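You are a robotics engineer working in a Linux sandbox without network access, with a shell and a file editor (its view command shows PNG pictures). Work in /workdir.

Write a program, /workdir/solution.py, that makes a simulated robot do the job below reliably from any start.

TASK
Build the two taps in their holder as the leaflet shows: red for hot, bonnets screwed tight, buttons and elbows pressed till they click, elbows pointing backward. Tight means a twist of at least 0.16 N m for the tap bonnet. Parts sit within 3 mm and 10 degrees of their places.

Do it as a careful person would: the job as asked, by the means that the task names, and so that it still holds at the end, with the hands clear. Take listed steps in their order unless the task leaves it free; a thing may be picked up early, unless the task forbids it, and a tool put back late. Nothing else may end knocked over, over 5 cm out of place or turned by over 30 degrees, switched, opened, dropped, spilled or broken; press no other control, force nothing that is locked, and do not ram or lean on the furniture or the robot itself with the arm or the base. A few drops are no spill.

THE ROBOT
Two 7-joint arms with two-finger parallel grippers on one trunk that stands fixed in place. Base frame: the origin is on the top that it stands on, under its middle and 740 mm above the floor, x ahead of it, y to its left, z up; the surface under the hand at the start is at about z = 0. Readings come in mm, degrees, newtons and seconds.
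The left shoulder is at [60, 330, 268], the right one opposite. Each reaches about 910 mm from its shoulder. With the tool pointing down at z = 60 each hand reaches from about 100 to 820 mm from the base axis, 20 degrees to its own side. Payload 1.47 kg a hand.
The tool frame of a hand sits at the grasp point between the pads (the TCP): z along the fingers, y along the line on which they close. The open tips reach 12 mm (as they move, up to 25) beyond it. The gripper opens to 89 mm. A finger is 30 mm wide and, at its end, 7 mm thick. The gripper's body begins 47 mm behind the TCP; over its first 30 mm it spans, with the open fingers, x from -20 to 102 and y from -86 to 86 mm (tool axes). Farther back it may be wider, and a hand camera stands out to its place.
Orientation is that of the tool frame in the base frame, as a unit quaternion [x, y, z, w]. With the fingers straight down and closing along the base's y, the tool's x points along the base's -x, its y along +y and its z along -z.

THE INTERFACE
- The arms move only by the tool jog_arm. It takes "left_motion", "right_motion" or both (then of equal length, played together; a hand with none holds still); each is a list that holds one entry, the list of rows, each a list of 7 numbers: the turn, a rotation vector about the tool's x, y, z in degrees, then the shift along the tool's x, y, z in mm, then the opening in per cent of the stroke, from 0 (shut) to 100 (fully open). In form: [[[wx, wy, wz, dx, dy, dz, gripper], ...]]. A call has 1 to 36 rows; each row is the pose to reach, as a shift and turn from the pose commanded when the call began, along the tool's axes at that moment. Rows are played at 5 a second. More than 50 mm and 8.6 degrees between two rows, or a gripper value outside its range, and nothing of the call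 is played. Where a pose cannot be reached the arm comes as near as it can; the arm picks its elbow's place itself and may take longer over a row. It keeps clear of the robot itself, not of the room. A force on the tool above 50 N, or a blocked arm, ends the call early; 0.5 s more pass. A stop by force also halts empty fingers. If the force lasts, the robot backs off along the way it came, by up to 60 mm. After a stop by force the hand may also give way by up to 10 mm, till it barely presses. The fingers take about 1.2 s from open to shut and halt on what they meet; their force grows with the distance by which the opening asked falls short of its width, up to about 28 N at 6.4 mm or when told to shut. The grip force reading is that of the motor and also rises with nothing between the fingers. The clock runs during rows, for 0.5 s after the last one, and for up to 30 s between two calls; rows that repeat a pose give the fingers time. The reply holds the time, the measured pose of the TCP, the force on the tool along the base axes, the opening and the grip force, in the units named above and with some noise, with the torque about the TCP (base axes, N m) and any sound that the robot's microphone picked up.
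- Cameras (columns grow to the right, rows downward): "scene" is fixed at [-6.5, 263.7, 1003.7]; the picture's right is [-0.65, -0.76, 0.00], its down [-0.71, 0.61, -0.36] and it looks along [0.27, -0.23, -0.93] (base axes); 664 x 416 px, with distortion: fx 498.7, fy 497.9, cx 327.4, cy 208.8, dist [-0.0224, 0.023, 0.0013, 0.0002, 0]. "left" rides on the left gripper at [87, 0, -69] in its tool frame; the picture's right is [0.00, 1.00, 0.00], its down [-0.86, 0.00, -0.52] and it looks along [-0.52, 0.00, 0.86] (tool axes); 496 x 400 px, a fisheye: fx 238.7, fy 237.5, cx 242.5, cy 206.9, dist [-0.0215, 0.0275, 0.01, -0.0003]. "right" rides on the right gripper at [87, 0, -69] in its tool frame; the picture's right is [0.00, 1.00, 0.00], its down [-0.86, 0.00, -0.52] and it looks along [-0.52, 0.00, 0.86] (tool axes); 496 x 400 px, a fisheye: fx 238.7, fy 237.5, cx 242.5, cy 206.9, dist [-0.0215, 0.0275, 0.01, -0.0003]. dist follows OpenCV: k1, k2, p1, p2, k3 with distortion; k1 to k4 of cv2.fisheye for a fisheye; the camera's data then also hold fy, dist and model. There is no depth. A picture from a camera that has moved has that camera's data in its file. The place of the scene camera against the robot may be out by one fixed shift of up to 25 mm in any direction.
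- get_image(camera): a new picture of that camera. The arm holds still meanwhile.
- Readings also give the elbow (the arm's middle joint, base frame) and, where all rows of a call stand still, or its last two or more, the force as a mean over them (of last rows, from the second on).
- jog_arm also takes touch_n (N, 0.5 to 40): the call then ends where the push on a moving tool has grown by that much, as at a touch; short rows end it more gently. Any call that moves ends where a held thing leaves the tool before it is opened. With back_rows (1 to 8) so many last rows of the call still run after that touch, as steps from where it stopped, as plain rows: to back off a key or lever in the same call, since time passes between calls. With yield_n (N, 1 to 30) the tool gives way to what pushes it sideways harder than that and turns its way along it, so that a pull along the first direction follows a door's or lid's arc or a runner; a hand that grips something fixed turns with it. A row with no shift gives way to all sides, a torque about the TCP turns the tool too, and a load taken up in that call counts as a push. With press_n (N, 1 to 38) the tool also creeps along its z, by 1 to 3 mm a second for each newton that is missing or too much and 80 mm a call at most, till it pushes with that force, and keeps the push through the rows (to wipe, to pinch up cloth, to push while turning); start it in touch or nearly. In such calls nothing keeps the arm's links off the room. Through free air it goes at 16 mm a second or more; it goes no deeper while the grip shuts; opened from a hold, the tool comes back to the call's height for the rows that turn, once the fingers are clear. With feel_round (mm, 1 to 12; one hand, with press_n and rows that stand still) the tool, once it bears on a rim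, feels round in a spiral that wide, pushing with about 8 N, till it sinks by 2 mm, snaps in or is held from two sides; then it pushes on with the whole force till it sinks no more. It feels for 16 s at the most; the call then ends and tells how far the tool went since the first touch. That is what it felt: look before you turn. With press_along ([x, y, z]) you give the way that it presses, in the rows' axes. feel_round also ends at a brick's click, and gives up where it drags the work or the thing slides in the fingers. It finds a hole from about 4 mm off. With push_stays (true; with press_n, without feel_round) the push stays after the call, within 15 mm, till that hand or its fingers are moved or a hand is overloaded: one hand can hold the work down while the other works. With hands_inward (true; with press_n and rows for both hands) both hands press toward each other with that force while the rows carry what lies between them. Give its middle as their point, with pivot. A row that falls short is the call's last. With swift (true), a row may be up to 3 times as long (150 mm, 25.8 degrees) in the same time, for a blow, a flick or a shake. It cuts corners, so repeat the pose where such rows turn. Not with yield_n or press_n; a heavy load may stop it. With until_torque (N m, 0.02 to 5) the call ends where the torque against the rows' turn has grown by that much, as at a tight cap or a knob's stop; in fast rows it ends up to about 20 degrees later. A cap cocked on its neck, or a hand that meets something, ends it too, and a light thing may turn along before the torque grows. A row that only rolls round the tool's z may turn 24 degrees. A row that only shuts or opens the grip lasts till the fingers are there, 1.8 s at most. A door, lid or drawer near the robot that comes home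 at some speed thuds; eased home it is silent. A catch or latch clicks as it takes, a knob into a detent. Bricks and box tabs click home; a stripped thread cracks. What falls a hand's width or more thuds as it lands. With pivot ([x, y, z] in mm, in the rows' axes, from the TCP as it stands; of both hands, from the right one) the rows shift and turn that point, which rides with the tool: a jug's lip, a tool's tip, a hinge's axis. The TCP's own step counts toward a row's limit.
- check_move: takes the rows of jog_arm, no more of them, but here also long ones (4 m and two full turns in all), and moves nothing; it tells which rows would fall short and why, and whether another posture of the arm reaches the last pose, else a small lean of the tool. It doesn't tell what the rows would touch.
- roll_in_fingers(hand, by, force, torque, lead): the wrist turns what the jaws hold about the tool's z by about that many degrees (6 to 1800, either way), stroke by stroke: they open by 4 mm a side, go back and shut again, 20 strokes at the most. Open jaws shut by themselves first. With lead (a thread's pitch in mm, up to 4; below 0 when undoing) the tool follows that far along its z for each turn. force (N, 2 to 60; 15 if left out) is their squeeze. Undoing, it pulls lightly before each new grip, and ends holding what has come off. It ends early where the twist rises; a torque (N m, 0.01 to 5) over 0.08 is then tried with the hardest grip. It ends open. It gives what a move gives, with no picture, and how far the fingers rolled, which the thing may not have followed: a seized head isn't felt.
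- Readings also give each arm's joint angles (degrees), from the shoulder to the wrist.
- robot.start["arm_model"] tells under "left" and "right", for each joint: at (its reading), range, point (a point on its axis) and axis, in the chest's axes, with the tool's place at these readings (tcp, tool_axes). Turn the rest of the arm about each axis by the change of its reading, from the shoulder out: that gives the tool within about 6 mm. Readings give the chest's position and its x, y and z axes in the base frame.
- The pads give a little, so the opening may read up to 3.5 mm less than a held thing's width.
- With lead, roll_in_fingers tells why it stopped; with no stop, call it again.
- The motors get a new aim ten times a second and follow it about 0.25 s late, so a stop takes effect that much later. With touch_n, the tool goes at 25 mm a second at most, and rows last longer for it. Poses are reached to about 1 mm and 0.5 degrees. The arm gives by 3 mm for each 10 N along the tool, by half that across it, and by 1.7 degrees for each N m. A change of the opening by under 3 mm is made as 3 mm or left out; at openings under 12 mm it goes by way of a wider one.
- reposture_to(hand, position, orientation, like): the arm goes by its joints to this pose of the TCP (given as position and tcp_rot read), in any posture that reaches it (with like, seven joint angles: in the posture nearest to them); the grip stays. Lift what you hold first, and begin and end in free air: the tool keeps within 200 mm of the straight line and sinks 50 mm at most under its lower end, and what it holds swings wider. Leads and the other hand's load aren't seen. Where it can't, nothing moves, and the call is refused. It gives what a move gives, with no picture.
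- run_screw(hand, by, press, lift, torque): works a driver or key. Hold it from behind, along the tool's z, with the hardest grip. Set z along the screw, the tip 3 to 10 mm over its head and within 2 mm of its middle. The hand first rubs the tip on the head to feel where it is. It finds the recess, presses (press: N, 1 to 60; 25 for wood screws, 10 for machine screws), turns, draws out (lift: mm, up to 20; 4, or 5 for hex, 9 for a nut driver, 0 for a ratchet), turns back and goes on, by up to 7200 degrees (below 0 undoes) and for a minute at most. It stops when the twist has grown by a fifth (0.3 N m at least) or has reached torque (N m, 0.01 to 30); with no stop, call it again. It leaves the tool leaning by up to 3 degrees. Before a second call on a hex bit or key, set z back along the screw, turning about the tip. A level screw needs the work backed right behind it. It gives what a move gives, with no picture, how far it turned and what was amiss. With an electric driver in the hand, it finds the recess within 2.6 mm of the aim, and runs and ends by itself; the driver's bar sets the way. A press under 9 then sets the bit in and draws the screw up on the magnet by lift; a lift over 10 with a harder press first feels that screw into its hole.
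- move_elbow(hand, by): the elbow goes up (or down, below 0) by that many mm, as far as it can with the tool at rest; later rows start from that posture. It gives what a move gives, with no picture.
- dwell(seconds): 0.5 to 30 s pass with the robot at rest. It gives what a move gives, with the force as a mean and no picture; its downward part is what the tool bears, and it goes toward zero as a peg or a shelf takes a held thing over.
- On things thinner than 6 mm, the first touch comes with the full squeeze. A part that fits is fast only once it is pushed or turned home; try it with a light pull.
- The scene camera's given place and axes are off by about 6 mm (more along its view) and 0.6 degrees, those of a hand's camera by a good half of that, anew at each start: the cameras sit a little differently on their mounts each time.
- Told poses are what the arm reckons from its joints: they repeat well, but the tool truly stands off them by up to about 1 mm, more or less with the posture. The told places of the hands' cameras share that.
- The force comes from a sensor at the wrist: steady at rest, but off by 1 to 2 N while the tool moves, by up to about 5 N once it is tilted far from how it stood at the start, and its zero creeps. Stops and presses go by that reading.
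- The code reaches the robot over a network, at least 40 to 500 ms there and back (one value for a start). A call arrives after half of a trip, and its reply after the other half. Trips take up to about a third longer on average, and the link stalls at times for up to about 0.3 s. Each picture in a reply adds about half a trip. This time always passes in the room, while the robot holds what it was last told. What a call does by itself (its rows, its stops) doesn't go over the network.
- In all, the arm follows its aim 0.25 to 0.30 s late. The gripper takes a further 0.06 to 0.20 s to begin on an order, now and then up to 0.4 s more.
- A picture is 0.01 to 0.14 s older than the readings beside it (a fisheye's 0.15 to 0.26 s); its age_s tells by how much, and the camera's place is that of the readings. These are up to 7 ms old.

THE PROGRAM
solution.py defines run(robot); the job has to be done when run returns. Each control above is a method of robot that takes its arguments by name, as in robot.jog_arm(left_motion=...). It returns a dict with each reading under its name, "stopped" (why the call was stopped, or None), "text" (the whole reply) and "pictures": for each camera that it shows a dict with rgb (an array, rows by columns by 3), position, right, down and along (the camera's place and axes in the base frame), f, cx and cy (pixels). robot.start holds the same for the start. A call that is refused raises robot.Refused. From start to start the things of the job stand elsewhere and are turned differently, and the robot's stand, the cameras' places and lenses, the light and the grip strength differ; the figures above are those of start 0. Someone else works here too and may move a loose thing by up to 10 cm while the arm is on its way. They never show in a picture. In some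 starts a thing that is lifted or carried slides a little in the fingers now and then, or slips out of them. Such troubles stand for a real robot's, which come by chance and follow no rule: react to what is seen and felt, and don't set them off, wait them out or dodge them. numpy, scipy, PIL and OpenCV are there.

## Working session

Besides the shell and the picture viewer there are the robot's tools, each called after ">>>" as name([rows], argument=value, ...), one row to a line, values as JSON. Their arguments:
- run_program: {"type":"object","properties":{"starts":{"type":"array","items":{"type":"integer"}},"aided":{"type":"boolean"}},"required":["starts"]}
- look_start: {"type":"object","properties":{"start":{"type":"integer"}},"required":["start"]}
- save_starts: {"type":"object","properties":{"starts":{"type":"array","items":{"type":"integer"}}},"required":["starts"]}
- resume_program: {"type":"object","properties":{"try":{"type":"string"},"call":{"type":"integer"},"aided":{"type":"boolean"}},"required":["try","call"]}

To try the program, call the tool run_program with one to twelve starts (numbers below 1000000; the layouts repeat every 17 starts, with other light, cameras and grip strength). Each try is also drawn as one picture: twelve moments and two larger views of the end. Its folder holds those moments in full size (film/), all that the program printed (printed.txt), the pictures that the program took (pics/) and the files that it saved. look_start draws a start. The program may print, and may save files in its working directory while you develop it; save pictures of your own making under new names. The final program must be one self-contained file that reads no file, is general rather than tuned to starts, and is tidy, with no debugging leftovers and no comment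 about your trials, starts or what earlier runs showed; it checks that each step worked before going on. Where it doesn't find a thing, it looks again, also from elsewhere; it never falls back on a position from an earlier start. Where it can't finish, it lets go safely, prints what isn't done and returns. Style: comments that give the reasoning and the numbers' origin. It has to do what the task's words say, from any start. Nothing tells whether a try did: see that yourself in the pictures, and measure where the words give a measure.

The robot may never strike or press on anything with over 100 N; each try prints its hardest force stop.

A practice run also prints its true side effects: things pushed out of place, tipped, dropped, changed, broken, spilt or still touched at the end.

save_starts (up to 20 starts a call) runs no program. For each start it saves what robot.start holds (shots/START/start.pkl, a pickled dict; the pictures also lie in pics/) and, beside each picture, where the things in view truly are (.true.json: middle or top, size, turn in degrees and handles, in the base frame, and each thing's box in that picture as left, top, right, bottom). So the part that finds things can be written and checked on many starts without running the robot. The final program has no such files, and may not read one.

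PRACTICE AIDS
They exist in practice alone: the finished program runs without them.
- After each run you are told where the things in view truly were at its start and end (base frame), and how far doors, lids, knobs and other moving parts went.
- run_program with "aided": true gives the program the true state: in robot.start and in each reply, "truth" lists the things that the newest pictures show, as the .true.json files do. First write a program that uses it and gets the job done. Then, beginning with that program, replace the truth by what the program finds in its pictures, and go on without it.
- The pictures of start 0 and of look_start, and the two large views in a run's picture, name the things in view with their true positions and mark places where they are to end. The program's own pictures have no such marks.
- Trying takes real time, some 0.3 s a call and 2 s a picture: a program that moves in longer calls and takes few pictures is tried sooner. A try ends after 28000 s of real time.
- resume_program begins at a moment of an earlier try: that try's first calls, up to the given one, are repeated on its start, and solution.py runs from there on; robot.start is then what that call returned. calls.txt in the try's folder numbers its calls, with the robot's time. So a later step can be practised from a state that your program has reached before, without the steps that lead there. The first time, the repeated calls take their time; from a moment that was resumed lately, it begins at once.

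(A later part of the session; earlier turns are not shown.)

View /workdir/v/a.png

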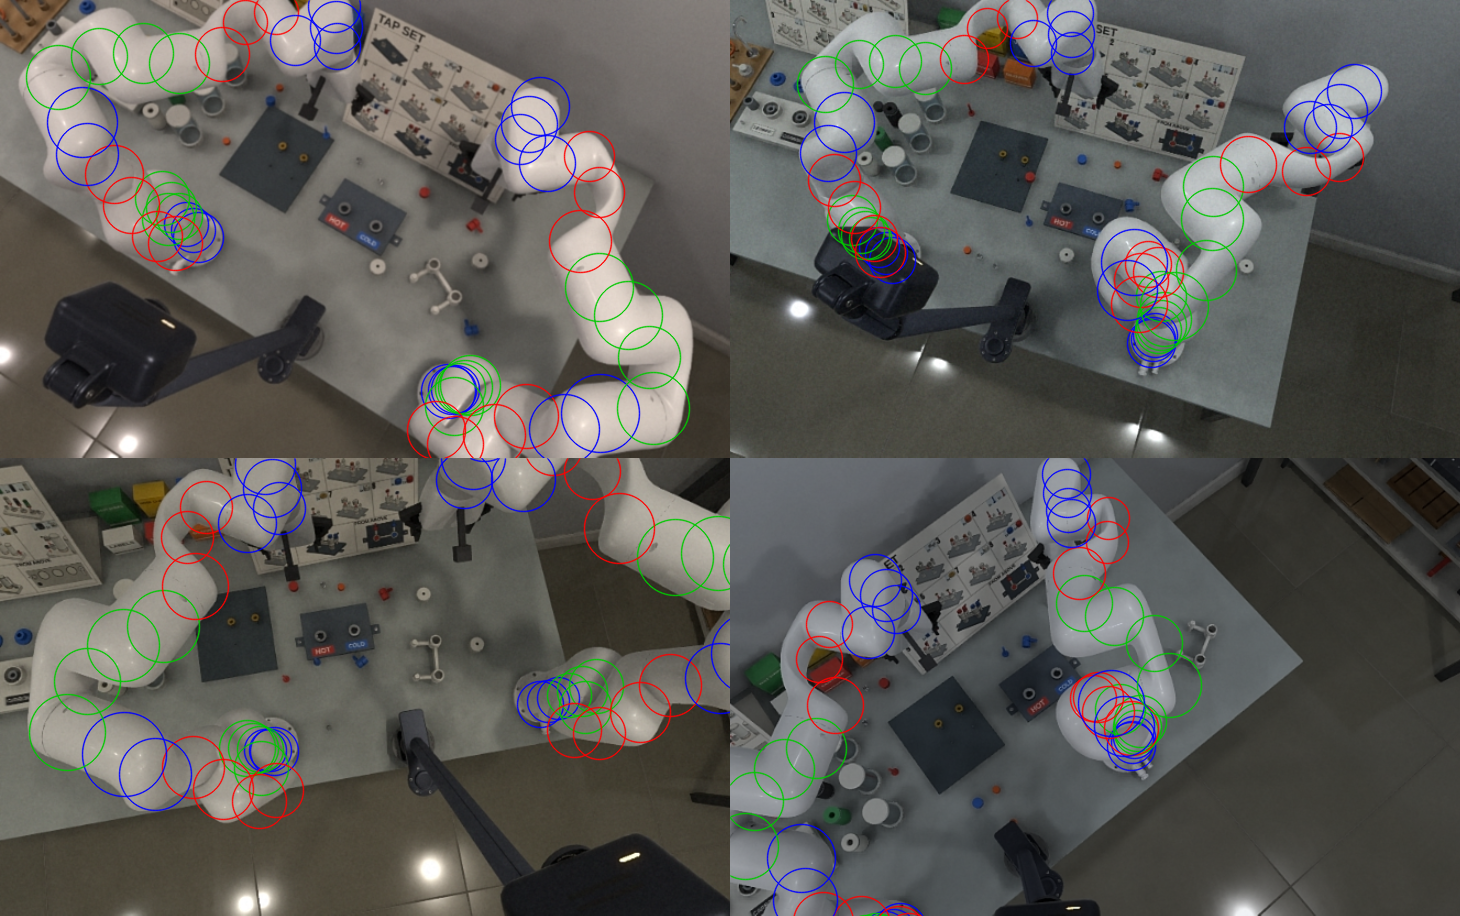

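```bash
cd /workdir; ls; cat build.sh; wc -l src/*.py; cat src/10_base.py src/20_camera.py
```

```text
__pycache__
ba.py
body.py
build.sh
cam0.py
fit0.py
geo.py
kin0.py
lib0.py
mount2.pkl
ortho.py
pics
runs
shots
solution.py
src
start0
tab.py
tap.py
v
#!/bin/bash
cd /workdir; cat src/*.py > tap.py; python3 -m py_compile tap.py
   60 src/10_base.py
  151 src/20_camera.py
  184 src/30_arm.py
   11 src/40_parts.py
   69 src/50_holder.py
  475 total
import itertools

import cv2
import numpy as np
from scipy import ndimage, optimize
from scipy.spatial.transform import Rotation

X, Y, Z = np.eye(3)


class Trouble(Exception):
    """A step did not work out; the caller looks again and may try anew."""


# ---------------------------------------------------------------- geometry

def unit(v):
    return v / np.maximum(np.linalg.norm(v, axis=-1, keepdims=True), 1e-12)


def turn(axis, degrees):
    return Rotation.from_rotvec(np.asarray(axis, float) * degrees, degrees=True).as_matrix()


def rotvec(R):
    return Rotation.from_matrix(R).as_rotvec(degrees=True)


def heading(v):
    return np.degrees(np.arctan2(v[..., 1], v[..., 0]))


def wrap(degrees):
    return (degrees + 180) % 360 - 180


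def pose(R=np.eye(3), p=(0, 0, 0)):
    T = np.eye(4)
    T[:3, :3], T[:3, 3] = R, p
    return T


def shifted(T, by):
    return pose(T[:3, :3], T[:3, 3] + by)


def placed(T, points):
    """Points of a frame (or of a stack of frames) in the frame above it."""
    return points @ np.swapaxes(T[..., :3, :3], -1, -2) + (T[..., None, :3, 3] if T.ndim > 2 else T[:3, 3])


def tool_axes(yaw, lean=0.0):
    """Fingers down, the camera looking towards yaw; a lean above 0 raises the camera's side."""
    return turn(Z, yaw) @ turn(Y, lean) @ np.diag([-1.0, 1.0, -1.0])


def between(A, B, share):
    R = A[:3, :3] @ turn(rotvec(A[:3, :3].T @ B[:3, :3]), share)
    return pose(R, A[:3, 3] + share * (B[:3, 3] - A[:3, 3]))


# ---------------------------------------------------------------- pictures

CAMERA = np.array([87.0, 0.0, -69.0])   # the hand camera in the tool frame

# The range of hues (degrees) and the least saturation of each strong colour.
HUES = {"red": (-25, 11, 0.36), "orange": (11, 31, 0.42), "brass": (31, 62, 0.42), "blue": (195, 245, 0.42)}
# The mix of red, green and blue that drops from each colour to anything grey, black or white.
DROPS = {"red": (1, -0.6, -0.4), "orange": (1, -0.2, -0.8), "brass": (0.6, 0.4, -1), "blue": (-0.8, -0.2, 1)}
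BRIGHT = np.ones(3) / 3


class Shot:
    """One picture of a hand camera, with the pose of the tool that took it."""

    def __init__(self, picture, arm):
        self.rgb = picture["rgb"].astype(np.float32)
        self.side, self.tool, self.width = arm.side, arm.pose.copy(), arm.width
        axes = np.array([picture["right"], picture["down"], picture["along"]]).T
        self.told = np.array(picture["position"], float), Rotation.from_matrix(axes).as_matrix()
        self.focal = np.array([picture["f"], picture["fy"]])
        self.middle = np.array([picture["cx"], picture["cy"]])
        self.lens = np.r_[1.0, picture["dist"]][::-1]
        self.hsv, self.found = None, {}
        self.mount(arm.mount)

    def mount(self, error):
        """Correct the told camera by a shift (mm), a turn (degrees) and a zoom (per cent)."""
        eye, axes = self.told
        self.eye = eye + axes @ error[:3]
        self.axes = axes @ turn(error[3:6], 1)
        self.scale = self.focal * (1 + error[6] / 100)

    def project(self, points):
        q = (points - self.eye) @ self.axes
        r = np.hypot(q[..., 0], q[..., 1]) + 1e-12
        angle = np.arctan2(r, q[..., 2])
        return q[..., :2] * (angle * np.polyval(self.lens, angle ** 2) / r)[..., None] * self.scale + self.middle

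    def rays(self, pixels):
        q = (np.asarray(pixels, float) - self.middle) / self.scale
        r = np.linalg.norm(q, axis=-1, keepdims=True) + 1e-12
        angle = r
        for _ in range(6):
            angle = r / np.polyval(self.lens, angle ** 2)
        return np.concatenate([q / r * np.sin(angle), np.cos(angle)], -1) @ self.axes.T

    def at_height(self, pixels, z):
        ray = self.rays(pixels)
        return self.eye + ray * ((z - self.eye[2]) / np.minimum(ray[..., 2:], -1e-3))

    def holds(self, pixels):
        """Whether pixels lie in the picture and in the fisheye's circle."""
        rows, columns = self.rgb.shape[:2]
        inside = (pixels > 3).all(-1) & (pixels < (columns - 4, rows - 4)).all(-1)
        return inside & (np.linalg.norm(pixels - self.middle, axis=-1) < 1.1 * self.focal[0])

    def sample(self, pixels, image=None, how=cv2.INTER_LINEAR):
        uv = pixels.astype(np.float32)
        return cv2.remap(self.rgb if image is None else image, uv[..., 0], uv[..., 1], how,
                         borderMode=cv2.BORDER_REPLICATE)

    def blobs(self, colour):
        """The outlines of the patches of one of the parts' strong colours."""
        if colour not in self.found:
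            mask = (self.tint(colour) > 0.5).astype(np.uint8)
            outlines = cv2.findContours(mask, cv2.RETR_EXTERNAL, cv2.CHAIN_APPROX_NONE)[0]
            self.found[colour] = [outline[:, 0].astype(float) for outline in outlines if len(outline) > 12]
        return self.found[colour]

    def tint(self, colour):
        """From 0 to 1, how surely each pixel has the colour, whatever the light on it."""
        if self.hsv is None:
            # The bench fills most of a picture and is nearly grey: that takes the colour cast out.
            smooth = cv2.GaussianBlur(self.rgb, (0, 0), 0.7)
            seen = smooth[:240:4, 40:-40:4].reshape(-1, 3) + 1
            cast = np.median(seen / seen.mean(1, keepdims=True), 0)
            self.hsv = cv2.cvtColor((smooth / np.clip(cast, 0.88, 1.12)).astype(np.float32), cv2.COLOR_RGB2HSV)
        hue, saturation, value = np.moveaxis(self.hsv, 2, 0)
        low, high, least = HUES[colour]
        fits = (hue - low) % 360 < high - low
        return (fits * np.clip((saturation * value / (value + 8) - least) / 0.2 + 0.5, 0, 1)).astype(np.float32)


# ---------------------------------------------------------------- fitting shapes to edges
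#
# An edge point is four vectors: its place, the edge's direction, the way out of the shape, and the
# mix of red, green and blue that drops along that way (all zero: any change counts).

def ring(middle, radius, drop, count=48):
    angle = np.arange(count)[:, None] * 2 * np.pi / count
    out = X * np.cos(angle) + Y * np.sin(angle)
    return np.stack([middle + radius * out, np.cross(Z, out), out, np.tile(drop, (count, 1))], 1)


def line(a, b, out, drop, count):
    share = (np.arange(count)[:, None] + 1) / (count + 1)
    return np.stack([a + (b - a) * share, *(np.tile(v, (count, 1)) for v in (unit(b - a), out, drop))], 1)


def find_edges(shot, T, edges, reach):
    """Searches across each edge; gives the pixel found, the way out in the picture and a trust from 0 to 1."""
    uv, along, out = (shot.project(placed(T, edges[:, 0] + nudge)) for nudge in (0, 0.1 * edges[:, 1], 0.1 * edges[:, 2]))
    along = unit(along - uv)
    normal = along[:, ::-1] * (1, -1)
    normal *= np.sign(np.sum(normal * (out - uv), 1))[:, None]
    offsets = np.arange(-reach - 2, reach + 2.01, 0.25)
    track = uv[:, None] + normal[:, None] * offsets[:, None]
    profile = np.mean([shot.sample(track + along[:, None] * k, how=cv2.INTER_CUBIC) for k in (-1, 0, 1)], 0)
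    slope = -4 * ndimage.gaussian_filter1d(profile, 2, axis=1, order=1)
    drop = edges[:, 3]
    slope = np.where(drop.any(1)[:, None], np.sum(slope * drop[:, None], 2), np.abs(slope).mean(2))
    peaks = (slope >= np.roll(slope, 1, 1)) & (slope >= np.roll(slope, -1, 1)) & (np.abs(offsets) <= reach)
    score = np.where(peaks, slope * (1 - 0.5 * (offsets / reach) ** 2), 0)
    row, best = np.arange(len(edges)), np.clip(score.argmax(1), 1, len(offsets) - 2)
    a, b, c = (slope[row, best + k] for k in (-1, 0, 1))
    offset = np.clip(offsets[best] + 0.125 * (a - c) / np.minimum(a - 2 * b + c, -1e-6), -reach, reach)
    # The grain gives slopes of about 2 grey levels a pixel; 8 is an edge for sure.
    return uv + normal * offset[:, None], normal, np.clip(score[row, best] / 8, 0, 1) ** 2 * shot.holds(uv)


def adjust(place, edges, spread, shots, reaches):
    """Robust least squares of a shape's edges in several pictures.

    place(x, shot) is the shape's pose for the unknowns x, which are 0 give or take spread;
    edges(eye) lists its edge points as seen from eye. Gives x and the share of edges that agree.
    """
    x, stiffness = np.zeros(len(spread)), 1 / np.square(spread)
    for reach in reaches:
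        seen = []
        for shot in shots:
            T = place(x, shot)
            points = edges(placed(np.linalg.inv(T), shot.eye))
            seen.append((shot, points[:, 0], *find_edges(shot, T, points, reach)))

        def misses(x):
            parts = []
            for shot, points, found, normal, _ in seen:
                points = placed(place(x, shot), points)
                parts.append(np.sum((shot.project(points) - found) * normal, 1))
            return np.concatenate(parts)

        trust, miss = np.concatenate([entry[-1] for entry in seen]), misses(x)
        J = np.array([(misses(x + 0.01 * e) - miss) / 0.01 for e in np.eye(len(x))]).T
        step = np.zeros(len(x))
        for k in range(8):
            weight = trust / (1 + ((miss + J @ step) / max(0.4, reach * 0.6 ** k)) ** 2)
            step = -np.linalg.solve(J.T @ (J * weight[:, None]) + np.diag(stiffness), J.T @ (weight * miss) + stiffness * x)
        x = x + step
    return x, float(np.mean((np.abs(misses(x)) < 1) & (trust > 0.25)))
```

```bash
cd /workdir; cat src/30_arm.py src/40_parts.py src/50_holder.py solution.py
```

```text
# ---------------------------------------------------------------- the arms

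# Balls that stand for the right arm stretched upright (the left is its mirror image): link, middle
# from the foot, radius. They were matched to the arms' outlines in pictures.
BODY = np.array([
    (0, 0, 0, 5, 58), (0, 0, 0, 55, 50), (0, 0, 0, 105, 48), (1, 0, 0, 160, 48), (1, 0, 0, 215, 50),
    (1, 0, 0, 268, 52), (1, 0, 45, 268, 50), (2, 0, 95, 268, 50), (2, 0, 95, 330, 45), (2, 0, 50, 390, 48),
    (2, 0, 0, 420, 48), (3, 10, 0, 500, 48), (3, 52, 0, 561, 50), (4, 52, -90, 561, 48), (4, 20, -85, 620, 42),
    (4, -15, -40, 665, 44), (4, -25, 0, 700, 44), (5, -25, 0, 770, 42), (5, -25, -55, 840, 36), (5, -25, -65, 904, 38),
    (6, -25, 0, 904, 42), (6, -101, 0, 870, 42), (6, -101, 0, 925, 44), (6, -101, 0, 980, 42)], float)


class Arm:
    """One arm: its kinematics, and the robot's calls in terms of poses in the base frame."""

    def __init__(self, robot, side):
        self.robot, self.side = robot, side
        self.sign = 1 if side == "left" else -1
        model = robot.start["arm_model"][side]
        chest = pose(np.array(robot.start["chest axes"]).T, robot.start["chest position"])
        self.limits = np.array(model["range"])
        self.points = placed(chest, np.array(model["point"]))
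        self.axes = unit(np.array(model["axis"]) @ chest[:3, :3].T)
        # The model is told for the posture at the start; it is kept for the arm stretched upright.
        links, points, axes = self.chain(-np.array([model["at"]]))
        self.points, self.axes = points[0], axes[0]
        tool = pose(Rotation.from_matrix(np.array(model["tool_axes"]).T).as_matrix(), model["tcp"])
        self.tool = links[0, -1] @ chest @ tool
        self.foot = self.points[0] * (1, 1, 0)
        self.mount = np.zeros(7)
        self.opening = 100.0
        self.read(robot.start)
        self.aim = self.pose

    # -- kinematics, for many postures at once

    def chain(self, q):
        """How each link has moved from the upright posture, and a point and the axis of each joint."""
        links = np.tile(np.eye(4), (len(q), 8, 1, 1))
        points, axes = np.zeros((2, len(q), 7, 3))
        for j, (point, axis) in enumerate(zip(self.points, self.axes)):
            R, t = links[:, j, :3, :3], links[:, j, :3, 3]
            points[:, j], axes[:, j] = R @ point + t, R @ axis
            R = R @ turn(axis, q[:, j, None])
            links[:, j + 1, :3, :3], links[:, j + 1, :3, 3] = R, points[:, j] - R @ point
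        return links, points, axes

    def forward(self, q):
        links, points, axes = self.chain(q)
        return links[:, -1] @ self.tool, points, axes

    def body(self, q):
        """The middles of the balls that stand for the arm."""
        links = self.chain(q)[0][:, BODY[:, 0].astype(int)]
        return (links[..., :3, :3] @ (self.foot + BODY[:, 1:4] * (1, -self.sign, 1))[..., None])[..., 0] + links[..., :3, 3]

    def inverse(self, targets, swivel=0.0):
        """Postures with the elbow up (third joint at swivel) for tool poses, and which of them exist."""
        wrist = targets[:, :3, 3] - 200 * targets[:, :3, 2] - self.foot
        far = np.hypot(wrist[:, 0], wrist[:, 1])
        q = np.zeros((len(targets), 7))
        q[:, 0] = -self.sign * heading(wrist) - swivel
        q[:, 1] = np.interp(far, (150, 400, 700), (-60, -5, 55))
        q[:, 2] = swivel
        q[:, 3] = np.interp(far, (150, 400, 700), (168, 135, 45))
        q[:, 5] = 180 - q[:, 1] - q[:, 3]
        left = rotvec(np.swapaxes(self.forward(q)[0][:, :3, :3], 1, 2) @ targets[:, :3, :3])
        q[:, 6] = left[:, 2] * (self.axes[6] @ self.tool[:3, 2])
        free = [0, 1, 3, 4, 5, 6]
        for _ in range(30):
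            T, points, axes = self.forward(q)
            # 200 mm, about the hand's length, weighs a turn against a shift.
            miss = np.c_[targets[:, :3, 3] - T[:, :3, 3],
                         200 * np.radians(rotvec(targets[:, :3, :3] @ np.swapaxes(T[:, :3, :3], 1, 2)))]
            if np.abs(miss).max() < 0.1:
                break
            J = np.concatenate([np.cross(axes, T[:, None, :3, 3] - points), 200 * axes], 2)[:, free]
            step = np.degrees(np.linalg.solve(J @ np.swapaxes(J, 1, 2) + 100 * np.eye(6), J @ miss[..., None]))[..., 0]
            q[:, free] += step * np.minimum(1, 25 / (np.abs(step).max(1, keepdims=True) + 1e-9))
        q[:, [0, 4, 6]] = wrap(q[:, [0, 4, 6]])
        inside = ((q > self.limits[:, 0] + 3) & (q < self.limits[:, 1] - 3)).all(1)
        return q, inside & (np.abs(miss).max(1) < 1)

    # -- calls

    def read(self, reply):
        side = self.side
        self.pose = pose(Rotation.from_quat(reply[side + "_tcp_rot"]).as_matrix(), reply[side + "_position"])
        self.q = np.array(reply[side + "_joint angles"])
        self.width = reply[side + "_grip_width"]
        self.force = np.array(reply[side + "_contact_force"])
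        self.reply = reply
        return reply

    def rows(self, poses):
        return [[*map(float, rotvec(T[:3, :3])), *map(float, T[:3, 3]), float(self.opening)]
                for T in np.linalg.inv(self.aim) @ np.array(poses)]

    def steps(self, path, step):
        """The path cut into rows; a row may be 50 mm and 8.6 degrees long."""
        poses = [self.aim]
        for goal in path:
            last = poses[-1]
            count = max(np.linalg.norm(goal[:3, 3] - last[:3, 3]) / step,
                        np.linalg.norm(rotvec(last[:3, :3].T @ goal[:3, :3])) / 8, 1e-6)
            count = int(np.ceil(count))
            poses += [between(last, goal, (i + 1) / count) for i in range(count)]
        return poses[1:]

    def move(self, *path, step=40, **options):
        """Go through the poses; tells why the robot stopped, or None."""
        poses = self.steps(path, step)
        for first in range(0, len(poses), 36):
            part = poses[first:first + 36]
            reply = self.read(self.robot.jog_arm(**{self.side + "_motion": [self.rows(part)]}, **options))
            short = np.linalg.norm(self.pose[:3, 3] - part[-1][:3, 3]) > 3
            if reply["stopped"] or short or "press_n" in options:
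                self.aim = self.pose
                return reply["stopped"] or ("fell short" if short else None)
            # The robot's own aim is not told. The arm scatters about it, so the readings slowly give it away.
            self.aim = between(part[-1], self.pose, 0.25)
        return None

    def reposture(self, T, q):
        try:
            reply = self.read(self.robot.reposture_to(
                hand=self.side, position=T[:3, 3].tolist(),
                orientation=Rotation.from_matrix(T[:3, :3]).as_quat().tolist(), like=q.tolist()))
        except self.robot.Refused as refusal:
            raise Trouble(f"the {self.side} arm cannot take a posture: {refusal}") from None
        self.aim = self.pose if reply["stopped"] else T
        if reply["stopped"]:
            raise Trouble(reply["stopped"])

    def wait(self, seconds=0.5):
        return self.read(self.robot.dwell(seconds=seconds))

    def look(self):
        """A picture at rest: it is up to 0.26 s old, and the arm follows its aim 0.3 s late."""
        self.wait()
        return Shot(self.robot.get_image(camera=self.side)["pictures"][self.side], self)

    def route(self, goal, q, height):
        """Poses from here up to the height, round the arm's foot, and down to the goal with its posture q."""
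        ends = []
        for T, last_joint in ((self.aim, self.q[6]), (goal, q[6])):
            away = T[:3, 3] - self.foot
            yaw = heading(T[:3, 1]) - 90
            # The last joint has less than a full turn, so its reading decides which way round the hand goes.
            twist = 180 + self.sign * last_joint
            twist += wrap(yaw - heading(away) - twist)
            ends.append((np.array([heading(away), np.hypot(*away[:2]), max(away[2], height), twist]),
                         pose(turn(Z, -yaw) @ T[:3, :3])))
        (a, A), (b, B) = ends
        count = int(max(abs(b[0] - a[0]) / 7, abs(b[3] - a[3]) / 15, abs(b[1] - a[1]) / 50)) + 1
        path = []
        for share in np.linspace(0, 1, count + 1):
            bearing, far, z, twist = a + share * (b - a)
            path.append(pose(turn(Z, bearing + twist) @ between(A, B, share)[:3, :3],
                             self.foot + turn(Z, bearing) @ (far, 0, z)))
        return path + [goal]

    def travel(self, goal, height, swivel=0.0, step=45):
        q, exists = self.inverse(goal[None], swivel)
        if not exists[0]:
            raise Trouble(f"the {self.side} arm does not reach {goal[:3, 3].round()}")
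        *path, _ = self.route(goal, q[0], height)
        stop = self.move(*path, step=step)
        if stop and stop != "fell short":
            raise Trouble(stop)
        # Left to itself the elbow may sink towards the bench, so it is set right while there is room.
        q, exists = self.inverse(path[-1][None], swivel)
        if exists[0] and (stop or np.abs(self.q - q[0])[[0, 1, 2, 6]].max() > 25):
            self.reposture(path[-1], q[0])
        if np.abs(goal[:3, 3] - self.aim[:3, 3]).max() > 1.5:
            stop = self.move(goal, step=step)
            if stop:
                raise Trouble(stop)

    def station(self, bearing, far, z, twist):
        """A pose round the arm's foot; bearing and twist count towards the arm's own side."""
        return pose(tool_axes(self.sign * (bearing + twist)), self.foot + turn(Z, self.sign * bearing) @ (far, 0, z))


# ---------------------------------------------------------------- the parts
#
# All sizes are in mm and were measured in close pictures. The holder's frame lies on the bench midway
# between its sockets, with x pointing backward (away from the labels) and y towards HOT.

SIDES = {"red": 1, "blue": -1}
SPACING = 42.0        # from the middle to each tap
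PLATE = 10.0          # top of the holder's plate, on which the block's legs come to stand
SOCKET_TOP = 26.0


# ---------------------------------------------------------------- the holder

def holder_edges(sockets):
    edges = []
    for colour, side in SIDES.items():
        middle, drop = np.array([-34, side * SPACING, PLATE + 0.2]), DROPS[colour]
        for way in (1, -1):
            edges.append(line(middle + way * 10 * X - 27 * Y, middle + way * 10 * X + 27 * Y, way * X, drop, 16))
            edges.append(line(middle + way * 27 * Y - 10 * X, middle + way * 27 * Y + 10 * X, way * Y, drop, 6))
        if sockets:
            edges.append(ring(np.array([0, side * SPACING, SOCKET_TOP]), 14.05, BRIGHT, 32))
    return np.concatenate(edges)


def holder_in(shot):
    """The holder's pose from its two labels, 54 by 20 mm each, or None."""
    labels = {colour: [] for colour in SIDES}
    for colour in SIDES:
        for outline in shot.blobs(colour):
            flat = shot.at_height(outline, PLATE)[:, :2].astype(np.float32)
            middle, size, angle = cv2.minAreaRect(flat)
            if abs(max(size) - 53) < 8 and abs(min(size) - 19) < 6 and shot.holds(outline).all():
                labels[colour].append((np.r_[middle, 0], angle + 90 * (size[1] > size[0])))
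    for (hot, hot_angle), (cold, cold_angle) in itertools.product(labels["red"], labels["blue"]):
        across = heading(hot - cold)
        askew = max(abs(wrap(2 * (angle - across))) / 2 for angle in (hot_angle, cold_angle))
        if abs(np.linalg.norm(hot - cold) - 2 * SPACING) < 9 and askew < 12:
            R = turn(Z, across - 90)
            return pose(R, (hot + cold) / 2 + R @ (34, 0, 0))
    return None


def view_of(point, yaw, lean, distance, off):
    """The tool pose whose camera sees the point from a distance, off degrees from the tool's z."""
    R = tool_axes(yaw, lean)
    return pose(R, point - R @ (CAMERA + distance * turn(Y, -off) @ Z))


def calibrate(arm, shots):
    """Fits the camera's mount and the holder's pose, as this arm reckons it, to pictures from all round."""
    sightings = [(shot, holder_in(shot)) for shot in shots]
    sightings = [(shot, T) for shot, T in sightings if T is not None]
    if len(sightings) < 5:
        raise Trouble(f"the {arm.side} camera saw the holder's labels in too few pictures")
    shots, first = [shot for shot, _ in sightings], sightings[0][1]
    labels = np.array([(-34, SPACING, PLATE), (-34, -SPACING, PLATE)])
    pixels = [shot.project(placed(T, labels)) for shot, T in sightings]
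    spread = np.r_[8, 8, 8, 0.5, 0.5, 0.5, 1, 20, 20, 1, 5]
    start = np.zeros(len(spread))

    def place(x, shot):
        x = x + start
        shot.mount(x[:7])
        return shifted(first @ pose(turn(Z, x[10])), x[7:10])

    def label_misses(x):
        poses = [place(x, shot) for shot in shots]
        return np.r_[np.ravel([shot.project(placed(T, labels)) - uv for shot, T, uv in zip(shots, poses, pixels)]), x / spread]

    # The mount may be 10 mm out, too far for edges to find each other, so the labels' middles go first.
    start = optimize.least_squares(label_misses, np.zeros(len(spread)), loss="soft_l1").x
    edges = holder_edges(sockets=True)
    x, agree = adjust(place, lambda eye: edges, spread, shots, (3, 2, 2))
    if agree < 0.6:
        raise Trouble(f"the {arm.side} camera's pictures of the holder do not agree")
    arm.mount, arm.holder = (x + start)[:7], place(x, shots[0])
    return agree

import sys,pickle
sys.path.insert(0,'/workdir')
from tap import *
np.set_printoptions(precision=2,suppress=True,linewidth=170)
def run(robot):
    arms=[Arm(robot,s) for s in ('left','right')]
    shots=[]; cal=[]
    def park(A): A.travel(A.station(45,300,330,90),250)
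    for A in arms:
        A.opening=0; T=A.station(45,300,330,90); A.reposture(T,A.inverse(T[None])[0][0])
    ST=[(b,390,210,90) for b in range(-52,53,13)]+[(b,270,210,270) for b in range(91,-72,-18)]
    for A in arms:
        for s in ST:
            T=A.station(*s)
            if abs(T[1,3])<400: A.travel(T,210); shots.append(A.look())
        park(A)
    H=[T for T in map(holder_in,shots) if T is not None]
    print(len(H),[T[:2,3].round() for T in H])
    H=H[np.argmin([sum(np.linalg.norm(a[:3,3]-b[:3,3]) for b in H) for a in H])]
    for A in arms:
        c=placed(H,np.array([-17,0,15.])); az=heading(c-A.foot); mine=[]
        for twist,lean,off in ((35,0,8),(35,0,30),(110,20,25),(110,0,8),(180,-20,10),(180,0,30),(250,0,8),(325,20,25),(325,0,8)):
            A.travel(view_of(c,az+A.sign*twist,lean,175,off),120); mine.append(A.look())
        cal+=mine
        print(A.side,calibrate(A,mine),A.mount,A.holder[:3,3],heading(A.holder[:3,0]))
        for s in ST:
            T=A.station(*s)
            if abs(T[1,3])>=400 and abs(T[1,3]-H[1,3])<600: A.travel(T,210); shots.append(A.look())
        park(A)
        for s in shots+cal:
            if s.side==A.side: s.mount(A.mount)
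    for s in shots+cal: s.rgb=s.rgb.astype(np.uint8); s.hsv=None; s.found={}
    pickle.dump(shots,open('survey.pkl','wb')); pickle.dump(cal,open('cal.pkl','wb')); pickle.dump({A.side:(A.mount,A.holder) for A in arms},open('arms.pkl','wb'))
```

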